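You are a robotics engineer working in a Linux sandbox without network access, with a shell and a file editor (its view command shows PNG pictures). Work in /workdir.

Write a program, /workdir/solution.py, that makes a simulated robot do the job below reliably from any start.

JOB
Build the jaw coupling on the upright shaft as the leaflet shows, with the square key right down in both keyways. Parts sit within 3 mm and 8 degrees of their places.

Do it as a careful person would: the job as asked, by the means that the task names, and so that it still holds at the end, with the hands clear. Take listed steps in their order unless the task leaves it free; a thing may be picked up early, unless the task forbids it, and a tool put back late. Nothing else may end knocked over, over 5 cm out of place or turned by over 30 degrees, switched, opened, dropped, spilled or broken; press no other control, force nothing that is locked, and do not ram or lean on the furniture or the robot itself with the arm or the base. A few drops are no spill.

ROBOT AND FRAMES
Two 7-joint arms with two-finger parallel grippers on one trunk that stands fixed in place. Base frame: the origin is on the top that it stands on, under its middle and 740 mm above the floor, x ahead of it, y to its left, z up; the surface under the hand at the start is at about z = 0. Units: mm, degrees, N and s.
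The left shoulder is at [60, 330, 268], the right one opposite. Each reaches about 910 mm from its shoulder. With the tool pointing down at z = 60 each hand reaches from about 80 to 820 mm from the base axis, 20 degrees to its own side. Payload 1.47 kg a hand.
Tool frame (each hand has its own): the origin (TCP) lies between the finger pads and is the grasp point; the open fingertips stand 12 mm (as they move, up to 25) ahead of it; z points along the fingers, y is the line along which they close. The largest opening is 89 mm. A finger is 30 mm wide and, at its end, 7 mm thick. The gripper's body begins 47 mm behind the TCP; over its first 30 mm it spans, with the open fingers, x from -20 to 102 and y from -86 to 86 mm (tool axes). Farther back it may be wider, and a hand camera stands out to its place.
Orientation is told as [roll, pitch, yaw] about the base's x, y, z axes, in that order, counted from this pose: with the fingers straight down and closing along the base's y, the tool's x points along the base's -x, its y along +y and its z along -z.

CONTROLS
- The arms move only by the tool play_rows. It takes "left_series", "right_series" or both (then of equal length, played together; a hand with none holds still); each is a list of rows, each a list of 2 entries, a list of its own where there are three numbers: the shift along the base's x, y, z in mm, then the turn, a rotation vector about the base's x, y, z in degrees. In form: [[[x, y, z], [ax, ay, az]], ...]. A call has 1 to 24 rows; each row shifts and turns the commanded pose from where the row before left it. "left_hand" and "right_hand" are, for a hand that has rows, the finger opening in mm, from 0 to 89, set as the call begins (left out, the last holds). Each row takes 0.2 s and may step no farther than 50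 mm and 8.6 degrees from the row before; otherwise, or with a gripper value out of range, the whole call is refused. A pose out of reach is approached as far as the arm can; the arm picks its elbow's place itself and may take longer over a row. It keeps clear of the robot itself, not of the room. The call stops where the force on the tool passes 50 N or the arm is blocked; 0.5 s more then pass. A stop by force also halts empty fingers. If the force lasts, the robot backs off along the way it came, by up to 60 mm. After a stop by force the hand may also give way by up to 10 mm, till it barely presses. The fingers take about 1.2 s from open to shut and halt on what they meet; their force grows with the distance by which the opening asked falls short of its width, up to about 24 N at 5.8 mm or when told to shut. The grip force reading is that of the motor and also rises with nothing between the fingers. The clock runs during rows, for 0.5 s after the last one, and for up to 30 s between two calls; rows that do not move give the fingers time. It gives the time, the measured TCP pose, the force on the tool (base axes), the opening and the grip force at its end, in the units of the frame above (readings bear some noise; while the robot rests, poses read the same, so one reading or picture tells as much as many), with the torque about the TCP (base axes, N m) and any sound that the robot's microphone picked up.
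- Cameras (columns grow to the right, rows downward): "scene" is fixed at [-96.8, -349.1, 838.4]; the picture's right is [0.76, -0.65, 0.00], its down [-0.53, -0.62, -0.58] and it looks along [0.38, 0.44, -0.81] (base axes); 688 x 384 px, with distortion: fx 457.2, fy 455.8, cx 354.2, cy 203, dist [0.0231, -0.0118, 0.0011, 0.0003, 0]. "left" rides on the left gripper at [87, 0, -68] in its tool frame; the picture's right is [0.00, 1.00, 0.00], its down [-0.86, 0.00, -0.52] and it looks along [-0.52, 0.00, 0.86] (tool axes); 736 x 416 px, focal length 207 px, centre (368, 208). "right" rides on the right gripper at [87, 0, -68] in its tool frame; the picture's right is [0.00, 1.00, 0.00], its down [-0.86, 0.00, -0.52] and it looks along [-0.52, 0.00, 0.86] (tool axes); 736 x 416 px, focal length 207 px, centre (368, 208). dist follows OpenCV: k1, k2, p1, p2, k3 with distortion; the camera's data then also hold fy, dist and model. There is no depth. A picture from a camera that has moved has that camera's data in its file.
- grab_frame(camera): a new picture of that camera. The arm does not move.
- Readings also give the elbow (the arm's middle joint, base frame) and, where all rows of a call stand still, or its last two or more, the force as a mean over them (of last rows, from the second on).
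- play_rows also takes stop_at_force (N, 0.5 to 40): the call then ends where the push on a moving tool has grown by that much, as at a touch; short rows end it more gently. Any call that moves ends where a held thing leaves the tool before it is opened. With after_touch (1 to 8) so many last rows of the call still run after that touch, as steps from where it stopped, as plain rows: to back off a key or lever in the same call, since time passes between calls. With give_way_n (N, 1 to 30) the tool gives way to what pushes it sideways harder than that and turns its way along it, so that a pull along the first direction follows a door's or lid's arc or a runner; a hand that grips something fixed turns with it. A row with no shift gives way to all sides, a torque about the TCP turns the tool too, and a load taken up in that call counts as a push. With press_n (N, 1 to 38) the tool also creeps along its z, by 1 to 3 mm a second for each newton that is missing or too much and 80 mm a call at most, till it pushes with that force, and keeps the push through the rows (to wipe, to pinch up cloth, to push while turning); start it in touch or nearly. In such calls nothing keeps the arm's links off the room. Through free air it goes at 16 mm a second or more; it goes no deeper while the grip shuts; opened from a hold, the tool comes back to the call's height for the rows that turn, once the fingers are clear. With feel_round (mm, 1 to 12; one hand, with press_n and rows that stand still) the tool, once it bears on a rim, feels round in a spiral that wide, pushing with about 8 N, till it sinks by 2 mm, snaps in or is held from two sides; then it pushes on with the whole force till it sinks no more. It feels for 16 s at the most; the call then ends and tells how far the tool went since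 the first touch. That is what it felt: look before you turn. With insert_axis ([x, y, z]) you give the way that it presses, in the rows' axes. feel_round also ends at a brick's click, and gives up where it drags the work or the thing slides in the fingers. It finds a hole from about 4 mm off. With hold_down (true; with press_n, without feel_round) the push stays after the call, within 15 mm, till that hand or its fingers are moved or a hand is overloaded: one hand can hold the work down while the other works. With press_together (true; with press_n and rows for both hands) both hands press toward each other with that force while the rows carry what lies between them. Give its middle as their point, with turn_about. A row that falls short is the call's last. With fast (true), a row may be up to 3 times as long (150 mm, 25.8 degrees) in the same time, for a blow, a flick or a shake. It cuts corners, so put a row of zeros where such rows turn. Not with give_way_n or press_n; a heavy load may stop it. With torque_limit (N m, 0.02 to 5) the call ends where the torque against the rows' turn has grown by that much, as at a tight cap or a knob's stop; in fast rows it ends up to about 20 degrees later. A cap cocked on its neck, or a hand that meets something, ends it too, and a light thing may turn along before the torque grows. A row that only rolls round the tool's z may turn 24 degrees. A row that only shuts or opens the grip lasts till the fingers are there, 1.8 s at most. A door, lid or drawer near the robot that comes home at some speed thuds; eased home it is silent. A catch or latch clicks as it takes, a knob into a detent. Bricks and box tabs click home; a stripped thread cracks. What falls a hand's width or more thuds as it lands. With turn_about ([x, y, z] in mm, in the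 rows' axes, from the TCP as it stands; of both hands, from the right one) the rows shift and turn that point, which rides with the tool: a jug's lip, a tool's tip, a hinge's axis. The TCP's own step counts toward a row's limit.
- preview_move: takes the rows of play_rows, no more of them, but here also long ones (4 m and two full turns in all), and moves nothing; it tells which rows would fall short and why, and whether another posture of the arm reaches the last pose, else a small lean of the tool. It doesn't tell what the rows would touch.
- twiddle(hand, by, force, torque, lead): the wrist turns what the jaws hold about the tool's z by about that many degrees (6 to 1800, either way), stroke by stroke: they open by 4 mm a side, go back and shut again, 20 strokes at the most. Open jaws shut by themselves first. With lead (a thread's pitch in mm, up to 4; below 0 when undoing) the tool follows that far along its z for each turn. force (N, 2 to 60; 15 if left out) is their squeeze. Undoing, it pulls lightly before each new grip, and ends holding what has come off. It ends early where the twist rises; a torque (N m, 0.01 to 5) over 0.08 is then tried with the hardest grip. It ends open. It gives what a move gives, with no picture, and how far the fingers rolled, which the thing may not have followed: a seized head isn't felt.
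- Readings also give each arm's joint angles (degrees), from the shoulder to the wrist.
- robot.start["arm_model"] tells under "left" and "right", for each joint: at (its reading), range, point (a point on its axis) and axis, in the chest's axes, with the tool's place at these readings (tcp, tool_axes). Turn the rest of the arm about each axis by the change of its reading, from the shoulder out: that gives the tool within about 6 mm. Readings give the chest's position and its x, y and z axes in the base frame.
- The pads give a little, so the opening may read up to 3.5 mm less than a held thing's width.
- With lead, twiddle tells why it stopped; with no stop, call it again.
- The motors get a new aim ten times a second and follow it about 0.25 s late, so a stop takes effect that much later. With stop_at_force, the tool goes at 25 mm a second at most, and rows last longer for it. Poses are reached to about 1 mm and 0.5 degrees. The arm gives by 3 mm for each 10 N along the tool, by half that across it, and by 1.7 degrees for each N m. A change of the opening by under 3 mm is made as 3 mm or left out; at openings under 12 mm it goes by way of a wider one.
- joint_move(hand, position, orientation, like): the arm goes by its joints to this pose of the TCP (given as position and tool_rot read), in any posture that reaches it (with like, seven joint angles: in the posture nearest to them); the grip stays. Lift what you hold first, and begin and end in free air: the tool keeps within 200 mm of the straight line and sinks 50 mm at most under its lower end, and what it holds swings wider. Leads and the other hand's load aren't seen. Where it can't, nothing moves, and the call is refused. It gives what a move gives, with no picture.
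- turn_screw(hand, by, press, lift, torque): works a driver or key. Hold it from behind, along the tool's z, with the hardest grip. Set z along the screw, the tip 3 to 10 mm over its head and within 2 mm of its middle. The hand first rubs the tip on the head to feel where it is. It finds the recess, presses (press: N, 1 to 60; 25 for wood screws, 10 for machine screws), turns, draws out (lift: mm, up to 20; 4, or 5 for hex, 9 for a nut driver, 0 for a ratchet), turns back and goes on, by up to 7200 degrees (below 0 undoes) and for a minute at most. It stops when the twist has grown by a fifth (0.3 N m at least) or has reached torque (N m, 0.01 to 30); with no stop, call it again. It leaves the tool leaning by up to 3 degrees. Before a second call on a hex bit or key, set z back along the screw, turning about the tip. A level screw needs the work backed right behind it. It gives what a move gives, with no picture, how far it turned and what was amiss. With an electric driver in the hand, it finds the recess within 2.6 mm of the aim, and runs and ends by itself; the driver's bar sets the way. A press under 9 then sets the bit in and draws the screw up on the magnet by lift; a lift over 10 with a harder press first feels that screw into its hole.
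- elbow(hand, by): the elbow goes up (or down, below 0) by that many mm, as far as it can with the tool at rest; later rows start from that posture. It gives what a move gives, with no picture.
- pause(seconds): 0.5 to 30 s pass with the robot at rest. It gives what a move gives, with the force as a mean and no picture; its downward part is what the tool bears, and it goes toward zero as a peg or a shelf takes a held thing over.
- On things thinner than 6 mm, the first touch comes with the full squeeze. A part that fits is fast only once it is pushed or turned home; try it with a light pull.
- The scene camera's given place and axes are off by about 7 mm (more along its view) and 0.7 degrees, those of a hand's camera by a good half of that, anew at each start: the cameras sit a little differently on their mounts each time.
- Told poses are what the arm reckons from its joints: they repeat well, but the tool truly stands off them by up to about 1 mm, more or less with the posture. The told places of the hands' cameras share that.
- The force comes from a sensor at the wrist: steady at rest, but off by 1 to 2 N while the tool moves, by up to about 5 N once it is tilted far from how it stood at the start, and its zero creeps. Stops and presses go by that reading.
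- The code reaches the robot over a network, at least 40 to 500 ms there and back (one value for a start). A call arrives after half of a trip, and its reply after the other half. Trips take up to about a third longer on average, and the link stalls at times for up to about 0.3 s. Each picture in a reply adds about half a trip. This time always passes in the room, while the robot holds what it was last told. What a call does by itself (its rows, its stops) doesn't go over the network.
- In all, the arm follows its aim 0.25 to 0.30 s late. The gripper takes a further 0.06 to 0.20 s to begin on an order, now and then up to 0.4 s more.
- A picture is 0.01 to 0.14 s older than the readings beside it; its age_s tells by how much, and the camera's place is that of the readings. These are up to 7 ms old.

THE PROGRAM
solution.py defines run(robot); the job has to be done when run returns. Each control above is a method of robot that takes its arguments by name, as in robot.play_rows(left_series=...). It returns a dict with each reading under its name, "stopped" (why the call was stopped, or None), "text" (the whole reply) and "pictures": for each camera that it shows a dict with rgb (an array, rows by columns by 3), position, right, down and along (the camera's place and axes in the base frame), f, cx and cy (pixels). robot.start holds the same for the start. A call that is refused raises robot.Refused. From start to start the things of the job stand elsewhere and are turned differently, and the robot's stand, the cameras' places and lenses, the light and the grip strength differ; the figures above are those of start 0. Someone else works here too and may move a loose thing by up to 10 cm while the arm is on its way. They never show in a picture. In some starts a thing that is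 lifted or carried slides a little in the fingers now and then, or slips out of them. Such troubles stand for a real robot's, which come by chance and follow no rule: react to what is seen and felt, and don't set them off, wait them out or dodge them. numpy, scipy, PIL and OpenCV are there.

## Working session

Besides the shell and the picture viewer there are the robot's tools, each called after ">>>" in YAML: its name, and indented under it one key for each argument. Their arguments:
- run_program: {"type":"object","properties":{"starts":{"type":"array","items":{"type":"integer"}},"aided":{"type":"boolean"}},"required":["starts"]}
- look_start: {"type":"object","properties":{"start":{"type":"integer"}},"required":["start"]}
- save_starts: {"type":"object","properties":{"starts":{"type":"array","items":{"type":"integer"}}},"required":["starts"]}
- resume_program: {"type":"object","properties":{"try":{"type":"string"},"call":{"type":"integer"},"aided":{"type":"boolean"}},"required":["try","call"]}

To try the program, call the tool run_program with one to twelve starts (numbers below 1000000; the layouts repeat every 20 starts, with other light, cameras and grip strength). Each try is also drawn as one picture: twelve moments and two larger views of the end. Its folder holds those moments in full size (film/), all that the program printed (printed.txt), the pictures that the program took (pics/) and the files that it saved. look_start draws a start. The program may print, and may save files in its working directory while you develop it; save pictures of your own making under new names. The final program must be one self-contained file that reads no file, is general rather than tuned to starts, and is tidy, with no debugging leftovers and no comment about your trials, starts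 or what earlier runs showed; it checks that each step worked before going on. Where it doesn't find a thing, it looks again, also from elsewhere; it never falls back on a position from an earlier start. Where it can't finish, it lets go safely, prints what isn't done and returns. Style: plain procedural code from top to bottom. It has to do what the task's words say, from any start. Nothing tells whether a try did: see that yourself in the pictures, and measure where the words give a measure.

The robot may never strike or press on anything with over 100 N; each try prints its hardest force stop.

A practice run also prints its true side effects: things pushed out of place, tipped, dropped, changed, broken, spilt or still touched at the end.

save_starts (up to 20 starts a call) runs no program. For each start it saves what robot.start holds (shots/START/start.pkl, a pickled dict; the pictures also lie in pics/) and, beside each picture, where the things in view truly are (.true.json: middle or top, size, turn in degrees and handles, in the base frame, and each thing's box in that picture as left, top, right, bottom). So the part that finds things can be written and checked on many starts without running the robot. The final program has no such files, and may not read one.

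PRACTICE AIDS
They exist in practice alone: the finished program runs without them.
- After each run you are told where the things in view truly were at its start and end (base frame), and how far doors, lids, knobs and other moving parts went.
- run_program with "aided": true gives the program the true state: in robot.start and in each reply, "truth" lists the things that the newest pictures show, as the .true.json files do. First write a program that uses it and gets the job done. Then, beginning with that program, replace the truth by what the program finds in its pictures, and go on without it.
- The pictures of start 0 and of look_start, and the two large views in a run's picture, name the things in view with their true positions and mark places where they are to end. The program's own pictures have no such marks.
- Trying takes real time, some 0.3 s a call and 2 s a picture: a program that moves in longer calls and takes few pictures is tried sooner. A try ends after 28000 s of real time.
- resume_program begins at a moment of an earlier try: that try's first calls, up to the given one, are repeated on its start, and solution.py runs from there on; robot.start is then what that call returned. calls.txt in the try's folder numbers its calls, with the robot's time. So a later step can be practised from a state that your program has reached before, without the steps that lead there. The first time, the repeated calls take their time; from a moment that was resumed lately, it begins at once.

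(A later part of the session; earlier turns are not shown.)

>>> run_program:
  starts: [41,43,45,47,48,51,54,55,56,57]
  aided: true

```text
start 41: the program ran to its end; ended at 128 s after 81 calls; force stops 0; side effects: none; picture: runs/008_start41/film.png
truly, at the start (base frame, mm): brass spacer middle [180.0, -374.0, 5.0], turned -7.0 degrees; grey jaw hub middle [135.0, -192.0, 19.0], turned -79.0 degrees; square key middle [235.0, -135.0, 13.0], turned 77.0 degrees; red spider middle [301.0, -395.0, 7.0], turned 140.0 degrees; black jaw hub middle [384.0, -582.0, 19.0], turned 82.0 degrees; key block middle [355.0, -100.0, 6.0], turned -90.0 degrees; leaflet middle [624.0, -336.0, 133.0], turned -91.0 degrees
truly, at the end (base frame, mm): brass spacer middle [180.0, -374.0, 5.0], turned -7.0 degrees; grey jaw hub middle [135.0, -192.0, 19.0], turned -79.0 degrees; square key middle [235.0, -135.0, 13.0], turned 77.0 degrees; red spider middle [301.0, -395.0, 7.0], turned 140.0 degrees; black jaw hub middle [384.0, -582.0, 19.0], turned 82.0 degrees

start 43: the program ran to its end; ended at 129 s after 81 calls; force stops 0; side effects: none; picture: runs/008_start43/film.png
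truly, at the start (base frame, mm): brass spacer middle [98.0, -42.0, 5.0], turned 164.0 degrees; grey jaw hub middle [183.0, 270.0, 19.0], turned 69.0 degrees; square key middle [393.0, 183.0, 13.0], turned -24.0 degrees; red spider middle [397.0, -21.0, 7.0], turned 56.0 degrees; black jaw hub middle [211.0, -257.0, 19.0], turned 105.0 degrees; leaflet middle [581.0, -21.0, 133.0], turned -97.0 degrees; key block middle [355.0, 100.0, 6.0], turned -90.0 degrees
truly, at the end (base frame, mm): brass spacer middle [98.0, -42.0, 5.0], turned 164.0 degrees; grey jaw hub middle [183.0, 270.0, 19.0], turned 69.0 degrees; square key middle [393.0, 183.0, 13.0], turned -24.0 degrees; red spider middle [397.0, -21.0, 7.0], turned 56.0 degrees; black jaw hub middle [211.0, -257.0, 19.0], turned 105.0 degrees

start 45: the program ran to its end; ended at 125 s after 81 calls; force stops 0; side effects: none; picture: runs/008_start45/film.png
truly, at the start (base frame, mm): brass spacer middle [247.0, 16.0, 5.0], turned 4.0 degrees; grey jaw hub middle [434.0, -205.0, 19.0], turned 46.0 degrees; square key middle [476.0, -46.0, 13.0], turned 33.0 degrees; red spider middle [266.0, -403.0, 7.0], turned 171.0 degrees; black jaw hub middle [409.0, -474.0, 19.0], turned -55.0 degrees; key block middle [355.0, -100.0, 6.0], turned -90.0 degrees; leaflet middle [635.0, -190.0, 133.0], turned -83.0 degrees
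truly, at the end (base frame, mm): brass spacer middle [247.0, 16.0, 5.0], turned 4.0 degrees; grey jaw hub middle [434.0, -205.0, 19.0], turned 46.0 degrees; square key middle [476.0, -46.0, 13.0], turned 33.0 degrees; red spider middle [266.0, -403.0, 7.0], turned 171.0 degrees; black jaw hub middle [409.0, -474.0, 19.0], turned -55.0 degrees

start 47: the program ran to its end; ended at 109 s after 81 calls; force stops 0; side effects: none; picture: runs/008_start47/film.png
truly, at the start (base frame, mm): brass spacer middle [127.0, -26.0, 5.0], turned -2.0 degrees; grey jaw hub middle [314.0, 104.0, 19.0], turned -23.0 degrees; square key middle [153.0, -85.0, 13.0], turned 67.0 degrees; red spider middle [256.0, -490.0, 7.0], turned -55.0 degrees; black jaw hub middle [79.0, -201.0, 19.0], turned 136.0 degrees; leaflet middle [489.0, -187.0, 133.0], turned -78.0 degrees; key block middle [305.0, -50.0, 6.0], turned -90.0 degrees
truly, at the end (base frame, mm): brass spacer middle [127.0, -26.0, 5.0], turned -2.0 degrees; grey jaw hub middle [314.0, 104.0, 19.0], turned -23.0 degrees; square key middle [153.0, -85.0, 13.0], turned 67.0 degrees; red spider middle [256.0, -490.0, 7.0], turned -55.0 degrees; black jaw hub middle [79.0, -201.0, 19.0], turned 136.0 degrees
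STOP None [ 234.8 -189.6  216.3] [ 235. -200.  215.] ['left hand out of reach, approached as far as the arm can: row 9 (row 9: the arm would meet the other arm; short by 11.0 mm and 2.0 degrees)']
STOP None [ 255.7 -199.1  182.5] [ 283.95456307 -210.17107441  140.        ] ['left hand out of reach, approached as far as the arm can: row 8 (row 8: the arm would meet the other arm; short by 5.0 mm and 7.0 degrees)']
refused it found no way there; nothing moved
STOP None [ 255.7 -199.   182.5] [ 235. -200.  150.] ['left hand out of reach, approached as far as the arm can: row 1 (row 1: the arm would meet the other arm; short by 19.0 mm and 6.0 degrees)']
refused it found no way there; nothing moved
STOP None [ 218.6 -218.7  144.6] [ 201.71430964 -237.31035804  140.        ] ['left hand out of reach, approached as far as the arm can: row 6 (row 6: the arm would meet the other arm; short by 5.0 mm and 8.0 degrees)']
refused it found no way there; nothing moved
STOP None [ 225.1 -211.4  189.7] [ 235. -200.  260.] ['left hand out of reach, approached as far as the arm can: row 5 (row 5: the arm would meet the other arm; short by 12.0 mm and 8.0 degrees)']

start 48: the program ran to its end; ended at 137 s after 81 calls; force stops 0; side effects: none; picture: runs/008_start48/film.png
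truly, at the start (base frame, mm): brass spacer middle [469.0, -68.0, 5.0], turned 78.0 degrees; grey jaw hub middle [315.0, 126.0, 19.0], turned 30.0 degrees; square key middle [500.0, 160.0, 13.0], turned -95.0 degrees; red spider middle [368.0, -161.0, 7.0], turned -136.0 degrees; black jaw hub middle [250.0, -114.0, 19.0], turned 97.0 degrees; key block middle [405.0, 150.0, 6.0], turned -90.0 degrees; leaflet middle [656.0, -68.0, 133.0], turned -84.0 degrees
truly, at the end (base frame, mm): brass spacer middle [469.0, -68.0, 5.0], turned 78.0 degrees; grey jaw hub middle [315.0, 126.0, 19.0], turned 30.0 degrees; square key middle [500.0, 160.0, 13.0], turned -95.0 degrees; red spider middle [368.0, -161.0, 7.0], turned -136.0 degrees; black jaw hub middle [250.0, -114.0, 19.0], turned 97.0 degrees

start 51: the program ran to its end; ended at 119 s after 82 calls; force stops 0; side effects: none; picture: runs/008_start51/film.png
truly, at the start (base frame, mm): brass spacer middle [227.0, 5.0, 5.0], turned 34.0 degrees; grey jaw hub middle [228.0, 248.0, 19.0], turned 2.0 degrees; square key middle [435.0, 130.0, 13.0], turned 152.0 degrees; red spider middle [304.0, -223.0, 7.0], turned 122.0 degrees; black jaw hub middle [449.0, 12.0, 19.0], turned 53.0 degrees; key block middle [405.0, 250.0, 6.0], turned -90.0 degrees; leaflet middle [707.0, 87.0, 133.0], turned -87.0 degrees
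truly, at the end (base frame, mm): brass spacer middle [227.0, 5.0, 5.0], turned 34.0 degrees; grey jaw hub middle [228.0, 248.0, 19.0], turned 2.0 degrees; square key middle [435.0, 130.0, 13.0], turned 152.0 degrees; red spider middle [304.0, -223.0, 7.0], turned 122.0 degrees; black jaw hub middle [449.0, 12.0, 19.0], turned 53.0 degrees

start 54: the program ran to its end; ended at 128 s after 82 calls; force stops 0; side effects: none; picture: runs/008_start54/film.png
truly, at the start (base frame, mm): brass spacer middle [478.0, -67.0, 5.0], turned 4.0 degrees; grey jaw hub middle [410.0, 170.0, 19.0], turned -22.0 degrees; square key middle [441.0, -4.0, 13.0], turned 115.0 degrees; red spider middle [208.0, -147.0, 7.0], turned 83.0 degrees; black jaw hub middle [281.0, -243.0, 19.0], turned 1.0 degrees; key block middle [405.0, 50.0, 6.0], turned -90.0 degrees; leaflet middle [693.0, -198.0, 133.0], turned -84.0 degrees
truly, at the end (base frame, mm): brass spacer middle [478.0, -67.0, 5.0], turned 4.0 degrees; grey jaw hub middle [410.0, 170.0, 19.0], turned -22.0 degrees; square key middle [441.0, -4.0, 13.0], turned 115.0 degrees; red spider middle [208.0, -147.0, 7.0], turned 83.0 degrees; black jaw hub middle [281.0, -243.0, 19.0], turned 1.0 degrees

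start 55: the program ran to its end; ended at 134 s after 81 calls; force stops 0; side effects: none; picture: runs/008_start55/film.png
truly, at the start (base frame, mm): brass spacer middle [214.0, -291.0, 5.0], turned -115.0 degrees; grey jaw hub middle [237.0, -140.0, 19.0], turned 2.0 degrees; square key middle [450.0, -141.0, 13.0], turned -164.0 degrees; red spider middle [493.0, -475.0, 7.0], turned 8.0 degrees; black jaw hub middle [475.0, -215.0, 19.0], turned -155.0 degrees; key block middle [405.0, -100.0, 6.0], turned -90.0 degrees; leaflet middle [685.0, -310.0, 133.0], turned -82.0 degrees
truly, at the end (base frame, mm): brass spacer middle [214.0, -291.0, 5.0], turned -115.0 degrees; grey jaw hub middle [237.0, -140.0, 19.0], turned 2.0 degrees; square key middle [450.0, -141.0, 13.0], turned -164.0 degrees; red spider middle [493.0, -475.0, 7.0], turned 8.0 degrees; black jaw hub middle [475.0, -215.0, 19.0], turned -155.0 degrees

start 56: the program ran to its end; ended at 118 s after 81 calls; force stops 0; side effects: none; picture: runs/008_start56/film.png
truly, at the start (base frame, mm): brass spacer middle [307.0, -162.0, 5.0], turned -118.0 degrees; grey jaw hub middle [493.0, 238.0, 19.0], turned -21.0 degrees; square key middle [306.0, 176.0, 13.0], turned -54.0 degrees; red spider middle [176.0, 15.0, 7.0], turned -10.0 degrees; black jaw hub middle [216.0, -286.0, 19.0], turned 49.0 degrees; leaflet middle [629.0, -36.0, 133.0], turned -83.0 degrees; key block middle [289.0, 145.0, 6.0], turned -69.0 degrees
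truly, at the end (base frame, mm): brass spacer middle [307.0, -162.0, 5.0], turned -118.0 degrees; grey jaw hub middle [493.0, 238.0, 19.0], turned -21.0 degrees; square key middle [306.0, 176.0, 13.0], turned -54.0 degrees; red spider middle [176.0, 15.0, 7.0], turned -10.0 degrees; black jaw hub middle [216.0, -286.0, 19.0], turned 49.0 degrees

start 57: the program ran to its end; ended at 150 s after 81 calls; force stops 0; side effects: none; picture: runs/008_start57/film.png
truly, at the start (base frame, mm): brass spacer middle [265.0, 153.0, 5.0], turned 8.0 degrees; grey jaw hub middle [145.0, 88.0, 19.0], turned 56.0 degrees; square key middle [254.0, 12.0, 4.0], turned 102.0 degrees; red spider middle [449.0, -180.0, 7.0], turned -80.0 degrees; black jaw hub middle [321.0, -134.0, 19.0], turned -35.0 degrees; key block middle [405.0, 150.0, 6.0], turned -90.0 degrees
truly, at the end (base frame, mm): brass spacer middle [265.0, 153.0, 5.0], turned 8.0 degrees; grey jaw hub middle [145.0, 88.0, 19.0], turned 56.0 degrees; square key middle [254.0, 12.0, 4.0], turned 102.0 degrees; red spider middle [449.0, -180.0, 7.0], turned -80.0 degrees; black jaw hub middle [321.0, -134.0, 19.0], turned -35.0 degrees
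```

```bash
cd /workdir && ls -la . src w runs | head -120 && cat src/10_arm.py
```

```text
.:
total 40
drwxr-xr-x  8 agent agent 4096 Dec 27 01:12 .
drwxr-xr-x 22 root  root  4096 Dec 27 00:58 ..
drwxr-xr-x  2 agent agent 4096 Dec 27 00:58 pics
drwxr-xr-x 17 agent agent 4096 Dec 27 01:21 runs
drwxr-xr-x 42 agent agent 4096 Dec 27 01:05 shots
-rw-r--r--  1 agent agent 4514 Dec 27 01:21 solution.py
drwxr-xr-x  2 agent agent 4096 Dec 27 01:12 src
drwxr-xr-x  3 agent agent 4096 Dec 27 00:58 start0
drwxr-xr-x  2 agent agent 4096 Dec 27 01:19 w

runs:
total 68
drwxr-xr-x 17 agent agent 4096 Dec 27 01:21 .
drwxr-xr-x  8 agent agent 4096 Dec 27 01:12 ..
drwxr-xr-x  4 agent agent 4096 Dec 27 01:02 002_start0
drwxr-xr-x  4 agent agent 4096 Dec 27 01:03 003_start0
drwxr-xr-x  4 agent agent 4096 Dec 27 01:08 005_start0
drwxr-xr-x  4 agent agent 4096 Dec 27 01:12 006_start0
drwxr-xr-x  4 agent agent 4096 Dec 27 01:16 007_start0
drwxr-xr-x  4 agent agent 4096 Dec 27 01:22 008_start41
drwxr-xr-x  4 agent agent 4096 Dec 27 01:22 008_start43
drwxr-xr-x  4 agent agent 4096 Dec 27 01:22 008_start45
drwxr-xr-x  4 agent agent 4096 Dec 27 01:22 008_start47
drwxr-xr-x  4 agent agent 4096 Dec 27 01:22 008_start48
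drwxr-xr-x  4 agent agent 4096 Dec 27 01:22 008_start51
drwxr-xr-x  4 agent agent 4096 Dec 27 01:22 008_start54
drwxr-xr-x  4 agent agent 4096 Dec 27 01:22 008_start55
drwxr-xr-x  4 agent agent 4096 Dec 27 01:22 008_start56
drwxr-xr-x  4 agent agent 4096 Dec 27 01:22 008_start57

src:
total 12
drwxr-xr-x 2 agent agent 4096 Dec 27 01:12 .
drwxr-xr-x 8 agent agent 4096 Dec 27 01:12 ..
-rw-r--r-- 1 agent agent 3237 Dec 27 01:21 10_arm.py

w:
total 109560
drwxr-xr-x 2 agent agent     4096 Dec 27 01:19 .
drwxr-xr-x 8 agent agent     4096 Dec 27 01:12 ..
-rw-r--r-- 1 agent agent  2449134 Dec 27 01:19 a.png
-rw-r--r-- 1 agent agent     1062 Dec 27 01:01 base.py
-rw-r--r-- 1 agent agent      622 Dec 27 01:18 g1.py
-rw-r--r-- 1 agent agent     2038 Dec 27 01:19 g2.py
-rw-r--r-- 1 agent agent 79039950 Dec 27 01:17 geo.pkl
-rw-r--r-- 1 agent agent     6101 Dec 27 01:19 geofit.py
-rw-r--r-- 1 agent agent      759 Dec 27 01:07 kin.py
-rw-r--r-- 1 agent agent  2668565 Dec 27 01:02 leaf.png
-rw-r--r-- 1 agent agent  2474591 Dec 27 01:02 leaf2.png
-rw-r--r-- 1 agent agent  4295910 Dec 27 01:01 left0.png
-rw-r--r-- 1 agent agent  4498107 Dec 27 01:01 left1.png
-rw-r--r-- 1 agent agent      293 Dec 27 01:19 mount0.pkl
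-rw-r--r-- 1 agent agent  4306667 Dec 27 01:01 right0.png
-rw-r--r-- 1 agent agent  4401613 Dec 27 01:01 right1.png
-rw-r--r-- 1 agent agent  4008037 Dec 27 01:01 scene0.png
-rw-r--r-- 1 agent agent  3935374 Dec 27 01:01 scene1.png
-rw-r--r-- 1 agent agent    48826 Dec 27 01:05 truth0.pkl
-rw-r--r-- 1 agent agent     1461 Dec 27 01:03 vis.py
import numpy as np, cv2, pickle, time
from scipy.spatial.transform import Rotation as Rot
HANDS=('left','right')
DOWN = np.diag([-1.0, 1.0, -1.0])
def wrap(a,period=360.): return (a+period/2)%period-period/2
def tool_axes(yaw,pitch=0.): return Rot.from_euler('xyz',[0,pitch,yaw],degrees=True).as_matrix()@DOWN
W={}
def note(r):
    for h in HANDS:
        if h+'_position' in r:
            W[h].update(pos=np.array(r[h+'_position'],float),axes=Rot.from_euler('xyz',r[h+'_tool_rot'],degrees=True).as_matrix()@DOWN,joints=np.array(r[h+'_joint angles']),width=r[h+'_width'],force=np.array(r[h+'_contact_force']))
    return r
def init(robot):
    W['robot']=robot
    for h in HANDS:
        m=robot.start['arm_model'][h]
        W[h]=dict(shoulder=np.array(m['point'][0])+robot.start['chest position'],sense=np.sign(m['axis'][0][2]))
    note(robot.start)
    for h in HANDS: W[h].update(aim=W[h]['pos'],aim_axes=W[h]['axes'])
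def polar(h,p):
    d=np.array(p[:2])-W[h]['shoulder'][:2]; return np.hypot(*d),np.degrees(np.arctan2(d[1],d[0]))
def twist_of(h,p,yaw): return wrap(yaw-180-polar(h,p)[1])
def attitude(axes):
    e=Rot.from_matrix(axes@DOWN).as_euler('xyz',degrees=True); return e[2],e[1]
def rows_to(h,poses):
    p0,A0=W[h]['aim'],W[h]['aim_axes'];rows=[]
    for p,A in poses:
        rows.append([(p-p0).tolist(),Rot.from_matrix(A@A0.T).as_rotvec(degrees=True).tolist()]);p0,A0=p,A
    return rows
def play(h,poses,**k):
    for i in range(0,len(poses),24):
        part=poses[i:i+24]
        r=note(W['robot'].play_rows(**{h+'_series':rows_to(h,part)},**k))
        W[h].update(aim=part[-1][0],aim_axes=part[-1][1])
        if r['stopped'] or np.linalg.norm(W[h]['pos']-W[h]['aim'])>5:
            print('STOP',r['stopped'],W[h]['pos'],W[h]['aim'], [l for l in r['text'].split('\n') if 'short' in l])
            W[h].update(aim=W[h]['pos'],aim_axes=W[h]['axes']); break
    return r
def arc(h,p,yaw,pitch=0.,step=40.,turn=8.,start=None):
    a=W[h];p=np.array(p,float)
    p0,A0=start or (a['aim'],a['aim_axes'])
    y0,t0=attitude(A0);r0,az0=polar(h,p0);r1,az1=polar(h,p)
    w0=twist_of(h,p0,y0)
    if not start: w0=-a['sense']*a['joints'][6]+wrap(w0+a['sense']*a['joints'][6])
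    w1=twist_of(h,p,yaw)
    n=int(np.ceil(max(1,np.linalg.norm([r1-r0,np.radians(az1-az0)*max(r0,r1),p[2]-p0[2]])/step,np.hypot(w1+az1-w0-az0,pitch-t0)/turn)))
    out=[]
    for r,az,z,w,t in np.linspace([r0,az0,p0[2],w0,t0],[r1,az1,p[2],w1,pitch],n+1)[1:]:
        out.append((np.array([a['shoulder'][0]+r*np.cos(np.radians(az)),a['shoulder'][1]+r*np.sin(np.radians(az)),z]),tool_axes(w+az+180,t)))
    return out
def swing(h,p,yaw,pitch=0.,**k): return play(h,arc(h,p,yaw,pitch),**k)
def square_up(h):
    a=W[h];yaw,pitch=attitude(a['aim_axes']);q=a['joints']
    like=[a['sense']*polar(h,a['aim'])[1],q[1],0,q[3],0,q[5],-a['sense']*twist_of(h,a['aim'],yaw)]
    try: note(W['robot'].joint_move(hand=h,position=a['aim'].tolist(),orientation=[0,pitch,yaw],like=[float(v) for v in like]))
    except W['robot'].Refused as e: print('refused',e)
def shot(h):
    return W['robot'].grab_frame(camera=h)['pictures'][h]
def park(h):
    s=W[h]['shoulder'];side=np.sign(s[1])
    swing(h,[s[0]+160,s[1]+side*280,300],180+side*60); square_up(h)
```

```bash
cd /workdir && cat w/vis.py && cat w/geofit.py && cat w/kin.py
```

```text
import cv2, json, numpy as np, glob
def load(f):
    d=json.load(open(f[:-4]+'.json')); 
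    d={k:(np.array(v) if isinstance(v,list) else v) for k,v in d.items()}
    d['rgb']=cv2.imread(f)[...,::-1].copy(); return d
def proj(c,P):
    q=np.asarray(P,float)-c['position']; z=q@c['along']
    return np.stack([c['cx']+c['f']*(q@c['right'])/z, c['cy']+c['f']*(q@c['down'])/z],-1)
def ray(c,uv):
    uv=np.asarray(uv,float)
    return c['along']+((uv[...,0]-c['cx'])/c['f'])[...,None]*c['right']+((uv[...,1]-c['cy'])/c['f'])[...,None]*c['down']
def onz(c,uv,z):
    d=ray(c,uv); return c['position']+d*((z-c['position'][2])/d[...,2])[...,None]
def ortho(c,x,y,z,half=40,res=0.15):
    g=np.arange(-half,half+1e-6,res)
    X,Y=np.meshgrid(x-g,y-g,indexing='ij')
    uv=proj(c,np.stack([X,Y,np.full_like(X,z)],-1)).astype(np.float32)
    return cv2.remap(c['rgb'],uv[...,0],uv[...,1],cv2.INTER_CUBIC)
def grid(ims,n):
    h=max(i.shape[0] for i in ims); w=max(i.shape[1] for i in ims)
    ims=[cv2.copyMakeBorder(i,0,h-i.shape[0],0,w-i.shape[1],0) for i in ims]
    ims=ims+[ims[0]*0]*(-len(ims)%n)
    return np.vstack([np.hstack(ims[r:r+n]) for r in range(0,len(ims),n)])
def save(f,im): cv2.imwrite(f,np.ascontiguousarray(im[...,::-1]))
def gam(a,g=0.7): return np.clip(255*(a/255.)**g,0,255).astype(np.uint8)
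def crop(c,u,v,r=60,k=5): 
    M=np.array([[k,0,k*(r-u)],[0,k,k*(r-v)]],float)
    return cv2.warpAffine(c['rgb'],M,(2*r*k,2*r*k),flags=cv2.INTER_CUBIC)
import sys; sys.path.insert(0,'w')
from vis import *
import pickle
from scipy.spatial.transform import Rotation as Rot
from scipy.optimize import least_squares
def rz(a): return Rot.from_euler('z',a,degrees=True).as_matrix()
def arcp(r,a0,a1,c=(0,0)):
    a=np.radians(np.linspace(a0,a1,max(3,int(abs(a1-a0)/5)+1))); return np.c_[c[0]+r*np.cos(a),c[1]+r*np.sin(a)]
def circle(r,c=(0,0)): return arcp(r,0,360,c)[:-1]
def keyed(r,half,reach):
    a=np.degrees(np.arcsin(half/r)); return np.vstack([arcp(r,a,360-a),[[reach,-half],[reach,half]]])
def turned(p,a): return np.asarray(p,float)@rz(a)[:2,:2].T
def square(h): return np.array([[h,h],[-h,h],[-h,-h],[h,-h]],float)
def jaw(r0,r1,a): return np.vstack([arcp(r1,-a,a),arcp(r0,a,-a)[[0,-1]]])
def build(solids):
    # solids: (tag, outline, hole, z0, z1, with_bottom)
    K=4;N=640;H=np.full((N,N),-99,np.float32);P=[];T=[];G=[];O=[]
    for tag,out,hole,z0,z1,bot in solids:
        m=np.zeros((N,N),np.uint8)
        cv2.fillPoly(m,[np.round((p*K+N/2)*16).astype(np.int32) for p in (out,hole) if p is not None],1,shift=4)
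        H=np.maximum(H,np.where(m>0,z1,-99)).astype(np.float32)
        if not tag: continue
        for nm,p in (('o',out),('i',hole)):
            if p is None: continue
            d=np.roll(p,-1,0)-p;L=np.linalg.norm(d,axis=1);d/=L[:,None]
            sharp=np.sum(d*np.roll(d,1,0),1)<0.9
            s=np.r_[0,np.cumsum(L)];u=np.arange(0.5,s[-1],1.0 if s[-1]<400 else 2.0)
            if sharp.any(): u=u[np.abs(u[:,None]-np.r_[s[:-1][sharp],s[-1]+s[:-1][sharp]]).min(1)>0.9]
            i=np.searchsorted(s,u)-1;q=p[i]+d[i]*(u-s[i])[:,None]
            seg=(np.cumsum(sharp)[i])%max(1,sharp.sum())
            for z,zn in ((z1,'t'),(z0,'b'))[:1+bot]:
                P.append(np.c_[q,np.full(len(q),z)]);T.append(np.c_[d[i],np.zeros(len(q))]);G+=[(f'{tag}.{nm}{zn}',k) for k in seg]
    return dict(P=np.vstack(P),T=np.vstack(T),G=G,H=cv2.erode(H,np.ones((3,3),np.uint8)),K=K,N=N)
def visible(m,eye):
    P=m['P'];d=eye-P;d/=np.linalg.norm(d,axis=1)[:,None]
    Q=P[:,None]+d[:,None]*np.r_[np.arange(0.8,10,0.8),np.arange(10,110,2)][None,:,None]
    ij=np.clip(np.round(Q[...,:2]*m['K']+m['N']/2).astype(int),0,m['N']-1)
    return (m['H'][ij[...,1],ij[...,0]]<Q[...,2]+0.05).all(1)
def campose(c,mount):
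    R=np.array([c['right'],c['down'],c['along']]);u,_,vt=np.linalg.svd(R);R=u@vt
    return Rot.from_rotvec(mount[3:],degrees=True).as_matrix()@R, c['position']+mount[:3]@R
def pr(c,cam,P):
    q=(P-cam[1])@cam[0].T; return q[:,:2]/q[:,2:]*c['f']+[c['cx']-.5,c['cy']-.5]
def finger_free(c,P):
    p,A=c['tool'];q=(P-p)@A;e=np.array([87,0,-68.]);ok=np.ones(len(P),bool)
    for x in (17,8,0,-8,-17):
        t=(x-e[0])/np.minimum(q[:,0]-e[0],-1e-6);X=e+(q-e)*t[:,None]
        ok&=~((t<1)&(X[:,2]<(15 if c['width']>85 else 27))&(abs(X[:,1])>c['width']/2-3)&(abs(X[:,1])<c['width']/2+30+np.maximum(0,-X[:,2])))
    return ok
def hits(c,uv,tn,reach):
    if 'im' not in c: c['im']=cv2.GaussianBlur(np.sqrt(c['rgb'].astype(np.float32)+4)*16,(0,0),0.6)
    n=np.c_[-tn[:,1],tn[:,0]];s=np.arange(-reach-1,reach+1.01,0.25);prof=0
    for o in (-1,0,1):
        q=(uv+o*tn)[:,None]+n[:,None]*s[None,:,None];q=q.astype(np.float32)
        prof=prof+cv2.remap(c['im'],q[...,0],q[...,1],cv2.INTER_CUBIC,borderMode=cv2.BORDER_REPLICATE)/3
    g=np.linalg.norm(prof[:,4:]-prof[:,:-4],axis=2);s=s[2:-2]
    pk=(g[:,1:-1]>=g[:,:-2])&(g[:,1:-1]>g[:,2:])
    sc=np.where(pk,g[:,1:-1]*np.exp(-0.5*(s[1:-1]/reach)**2),0);k=sc.argmax(1)+1;i=np.arange(len(uv))
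    a,b,d=g[i,k-1],g[i,k],g[i,k+1]
    off=s[k]+0.125*(a-d)/np.minimum(a-2*b+d,-1e-6)
    w=np.where(sc.max(1)>0,np.clip((b-3)/15,0,1),0)
    return uv+n*np.clip(off,-reach,reach)[:,None],n,w
def bundle(views,m,pose,mount,free_mount=False,groups=None,reaches=(8,6,4,3,2,1.5,1.5),perview=0):
    G=m['G'];names=[]
    if groups: names=sorted({groups(g) for g in G}-{None})
    gi=np.array([names.index(groups(g)) if groups and groups(g) else -1 for g in G])
    zn=sorted({g[0] for g in G}) if groups else [];zi=np.array([zn.index(g[0]) if groups else -1 for g in G])
    Nn=np.c_[m['T'][:,1],-m['T'][:,0],np.zeros(len(G))]
    x=np.r_[pose,mount,np.zeros(len(names)+len(zn)+(3*len(views) if perview else 0))];x0=x.copy()
    sig=np.r_[99,99,99,(1e-4 if free_mount or groups else 99),[(5 if free_mount else 1e-4)]*3,[(1 if free_mount else 1e-4)]*3,[2]*len(names),[3]*len(zn),[perview]*(3*len(views) if perview else 0)]
    nb=10+len(names)+len(zn)
    def world(x,v):
        dr=np.r_[x[10:10+len(names)],0][gi];dz=np.r_[x[10+len(names):nb],0][zi]
        P=m['P']+Nn*dr[:,None];P[:,2]+=dz
        return P@rz(x[2]).T+[x[0],x[1],x[3]]+(x[nb+3*v:nb+3*v+3] if perview else 0)
    for it,reach in enumerate(reaches):
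        obs=[]
        for v,c in enumerate(views):
            cam=campose(c,x[4:10]);P=world(x,v);eye=(cam[1]-[x[0],x[1],x[3]])@rz(x[2])
            uv=pr(c,cam,P);ok=visible(m,eye)&finger_free(c,P)&(uv>4).all(1)&(uv<[731,380]).all(1)
            tn=pr(c,cam,P+0.1*m['T']@rz(x[2]).T)-uv;tn/=np.linalg.norm(tn,axis=1)[:,None]
            obs.append((ok,)+hits(c,uv[ok],tn[ok],reach) if ok.any() else None)
        def res(x):
            return np.concatenate([np.sum((pr(c,campose(c,x[4:10]),world(x,v)[o[0]])-o[1])*o[2],1)*o[3] for v,(c,o) in enumerate(zip(views,obs)) if o]+[(x-x0)/sig*1.0])
        for k in range(3):
            r=res(x);J=np.array([(res(x+1e-4*e)-r)/1e-4 for e in np.eye(len(x))]).T
            w=1/(1+(r/(reach/4))**2);w[-len(x):]=1
            x=x-np.linalg.solve(J.T@(J*w[:,None]),J.T@(w*r))
    r=res(x)[:-len(x)]
    return x,dict(zip(names,x[10:].round(2))),dict(zip(zn,x[10+len(names):].round(2))),np.median(abs(r[r!=0])),world,x[nb:].reshape(-1,3)
def overlay(c,m,P,x,r=70,k=4):
    cam=campose(c,x[4:10]);eye=(cam[1]-[x[0],x[1],x[3]])@rz(x[2]);uv=pr(c,cam,P)[visible(m,eye)&finger_free(c,P)]
    u,v=np.round(pr(c,cam,P.mean(0)[None])[0]).astype(int);im=gam(crop(c,u,v,r,k))
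    for a,b in (uv-[u-r,v-r])*k: cv2.circle(im,(int(a*16),int(b*16)),14,(255,255,0),-1,cv2.LINE_AA,4)
    return im
D=pickle.load(open('w/geo.pkl','rb'))
import numpy as np, pickle
from scipy.spatial.transform import Rotation as Rot
def fk(m,q):
    R=np.eye(3);t=np.zeros(3);pts=[];axs=[]
    for a,p,q0,qi in zip(m['axis'],m['point'],m['at'],q):
        a=np.array(a);p=np.array(p)
        pts.append(R@p+t);axs.append(R@a)
        Q=Rot.from_rotvec(a/np.linalg.norm(a)*(qi-q0),degrees=True).as_matrix()
        t=R@(p-Q@p)+t;R=R@Q
    return R@np.array(m['tcp'])+t,R@np.array(m['tool_axes']).T,np.array(pts),np.array(axs)
if __name__=='__main__':
    np.set_printoptions(precision=2,suppress=True)
    for i in (0,7):
      s=pickle.load(open(f'shots/{i}/start.pkl','rb'))
      for h in ('left','right'):
        for x in fk(s['arm_model'][h],np.zeros(7)): print(x.tolist() if 0 else str(x).replace('\n',''))
```

```bash
cd /workdir && cat solution.py && cat w/g2.py && nproc && free -g
```

```text
import numpy as np, cv2, pickle, time
from scipy.spatial.transform import Rotation as Rot
HANDS=('left','right')
DOWN = np.diag([-1.0, 1.0, -1.0])
def wrap(a,period=360.): return (a+period/2)%period-period/2
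def tool_axes(yaw,pitch=0.): return Rot.from_euler('xyz',[0,pitch,yaw],degrees=True).as_matrix()@DOWN
W={}
def note(r):
    for h in HANDS:
        if h+'_position' in r:
            W[h].update(pos=np.array(r[h+'_position'],float),axes=Rot.from_euler('xyz',r[h+'_tool_rot'],degrees=True).as_matrix()@DOWN,joints=np.array(r[h+'_joint angles']),width=r[h+'_width'],force=np.array(r[h+'_contact_force']))
    return r
def init(robot):
    W['robot']=robot
    for h in HANDS:
        m=robot.start['arm_model'][h]
        W[h]=dict(shoulder=np.array(m['point'][0])+robot.start['chest position'],sense=np.sign(m['axis'][0][2]))
    note(robot.start)
    for h in HANDS: W[h].update(aim=W[h]['pos'],aim_axes=W[h]['axes'])
def polar(h,p):
    d=np.array(p[:2])-W[h]['shoulder'][:2]; return np.hypot(*d),np.degrees(np.arctan2(d[1],d[0]))
def twist_of(h,p,yaw): return wrap(yaw-180-polar(h,p)[1])
def attitude(axes):
    e=Rot.from_matrix(axes@DOWN).as_euler('xyz',degrees=True); return e[2],e[1]
def rows_to(h,poses):
    p0,A0=W[h]['aim'],W[h]['aim_axes'];rows=[]
    for p,A in poses:
        rows.append([(p-p0).tolist(),Rot.from_matrix(A@A0.T).as_rotvec(degrees=True).tolist()]);p0,A0=p,A
    return rows
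def play(h,poses,**k):
    for i in range(0,len(poses),24):
        part=poses[i:i+24]
        r=note(W['robot'].play_rows(**{h+'_series':rows_to(h,part)},**k))
        W[h].update(aim=part[-1][0],aim_axes=part[-1][1])
        if r['stopped'] or np.linalg.norm(W[h]['pos']-W[h]['aim'])>5:
            print('STOP',r['stopped'],W[h]['pos'],W[h]['aim'], [l for l in r['text'].split('\n') if 'short' in l])
            W[h].update(aim=W[h]['pos'],aim_axes=W[h]['axes']); break
    return r
def arc(h,p,yaw,pitch=0.,step=40.,turn=8.,start=None):
    a=W[h];p=np.array(p,float)
    p0,A0=start or (a['aim'],a['aim_axes'])
    y0,t0=attitude(A0);r0,az0=polar(h,p0);r1,az1=polar(h,p)
    w0=twist_of(h,p0,y0)
    if not start: w0=-a['sense']*a['joints'][6]+wrap(w0+a['sense']*a['joints'][6])
    w1=twist_of(h,p,yaw)
    n=int(np.ceil(max(1,np.linalg.norm([r1-r0,np.radians(az1-az0)*max(r0,r1),p[2]-p0[2]])/step,np.hypot(w1+az1-w0-az0,pitch-t0)/turn)))
    out=[]
    for r,az,z,w,t in np.linspace([r0,az0,p0[2],w0,t0],[r1,az1,p[2],w1,pitch],n+1)[1:]:
        out.append((np.array([a['shoulder'][0]+r*np.cos(np.radians(az)),a['shoulder'][1]+r*np.sin(np.radians(az)),z]),tool_axes(w+az+180,t)))
    return out
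def swing(h,p,yaw,pitch=0.,**k): return play(h,arc(h,p,yaw,pitch),**k)
def square_up(h):
    a=W[h];yaw,pitch=attitude(a['aim_axes']);q=a['joints']
    like=[a['sense']*polar(h,a['aim'])[1],q[1],0,q[3],0,q[5],-a['sense']*twist_of(h,a['aim'],yaw)]
    try: note(W['robot'].joint_move(hand=h,position=a['aim'].tolist(),orientation=[0,pitch,yaw],like=[float(v) for v in like]))
    except W['robot'].Refused as e: print('refused',e)
def shot(h):
    return W['robot'].grab_frame(camera=h)['pictures'][h]
def park(h):
    s=W[h]['shoulder'];side=np.sign(s[1])
    swing(h,[s[0]+160,s[1]+side*280,300],180+side*60); square_up(h)
def run(robot):
    init(robot)
    D={'start':[],'survey':[],'cal':[],'truth':{}}
    for o in robot.start['truth']: D['truth'][o['name']]=o
    for h in HANDS:
        c=dict(robot.start['pictures'][h]);c.update(tool=(W[h]['pos'],W[h]['axes']),width=W[h]['width'],hand=h);D['start'].append(c)
    def view(h,name,p,yaw,pitch=0,back=0):
        p=np.array(p,float); p[:2]-=back*tool_axes(yaw)[:2,0]
        swing(h,p,yaw,pitch); square_up(h); note(robot.pause(seconds=0.5))
        r=robot.grab_frame(camera=h);c=r['pictures'][h]; c.update(tool=(W[h]['pos'],W[h]['axes']),width=W[h]['width'],hand=h,joints=W[h]['joints'])
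        for o in r['truth']: D['truth'][o['name']]=o
        D[name].append(c)
    kb=D['truth']['key block']['centre']
    s=(kb[0]-70,kb[1]-150) if D['truth']['key block']['yaw']==-90 else (285,0)
    D['shaft']=s
    park('right')
    for h in HANDS:
        side=1 if h=='left' else -1
        for x,y in ((260,550),(390,330),(390,110),(170,110)):
            view(h,'survey',[x,y*side,260],180)
        az=polar(h,s)[1]
        for tw,back,z in ((0,0,215),(-120,50,140),(-40,0,150),(40,0,150),(120,50,140)):
            view(h,'cal',[*s,z],tw+180+az,back=back)
        swing(h,[*s,260],180+az)
        park(h)
    pickle.dump(D,open('sv.pkl','wb'))
from geofit import *
np.set_printoptions(precision=2,suppress=True,legacy='1.25')
def show(x,a,b,med): print(x[:10],'\n dr',{k:float(v) for k,v in a.items()},'\n dz',{k:float(v) for k,v in b.items()},'med',round(med,2))
m=build([('plate',square(65),None,0,10,0),('foot',circle(47),None,10,16,0),('',circle(40),None,0,28,0),('',circle(36),None,0,44,0),('flange',circle(33),None,50,58,0),('collar',circle(15.4),None,58,63,0),('shaft',keyed(10.8,4.7,7.2),None,63,99.5,0)]+
 [('bolt',circle(4.2,turned([26,0],a)),None,56,60,0) for a in (0,120,240)])
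gb=lambda g:g[0]+(str(g[1]) if g[0].startswith('shaft') else '')
M={}
for h,k in (('left','base'),('right','baseR')):
    x,a,b,med,world,pv=bundle(D[k],m,[335,100,180,0],np.zeros(6),True,None,reaches=(8,6,6,4,4,3,2))
    x[3]=0;x,a,b,med,world,pv=bundle(D[k],m,x[:4],x[4:10],True,gb,reaches=(2,2,1.5,1.5),perview=0.5)
    show(x,a,b,med);M[h]=x[4:10];print(pv.T)
ims=[]
def part(name,h,solids,pose,grp,vs):
    m=build(solids)
    x,a,b,med,world,pv=bundle(D[name],m,pose,M[h],False,None,reaches=(6,4,3,2))
    x,a,b,med,world,pv=bundle(D[name],m,x[:4],M[h],False,grp,reaches=(3,2,2,1.5,1.5),perview=0.3)
    print(name);show(x,a,b,med)
    ims.extend(overlay(D[name][v],m,world(x,v),x,55,4) for v in vs)
part('grey','left',[('body',circle(29),keyed(12.5,4.5,16.4),0,25,1)]+[('jaw',turned(jaw(17.5,29,17),a),None,25,38,0) for a in (60,180,300)],[283,237,-41,0],lambda g:g[0]+str(g[1]),(0,4,8))
part('black','right',[('body',circle(29),keyed(10,3.5,13),13,38,1)],[213,-101,156,0],lambda g:g[0]+str(g[1]),(0,5,9))
lobe=np.array([[15.5,-2.5],[27.5,-5],[27.5,5],[15.5,2.5]])
part('spider','right',[('body',np.vstack([turned(lobe,a) for a in range(0,360,60)]),circle(7.5),0,13,0)],[231,-210,-164+0,0],lambda g:g[0]+str(g[1]%4),(0,5,9))
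part('spacer','left',[('body',circle(19),circle(12.5),0,10,1)],[454,42,0,0],lambda g:g[0],(0,4,8))
part('key','left',[('body',square(4),None,0,25,1)],[456,163,145,0],lambda g:g[0],(0,4,8,9))
save('w/a.png',grid(ims,4))
pickle.dump(M,open('w/mount0.pkl','wb'))
2
               total        used        free      shared  buff/cache   available
Mem:               3           0           3           0           0           3
Swap:              0           0           0
```

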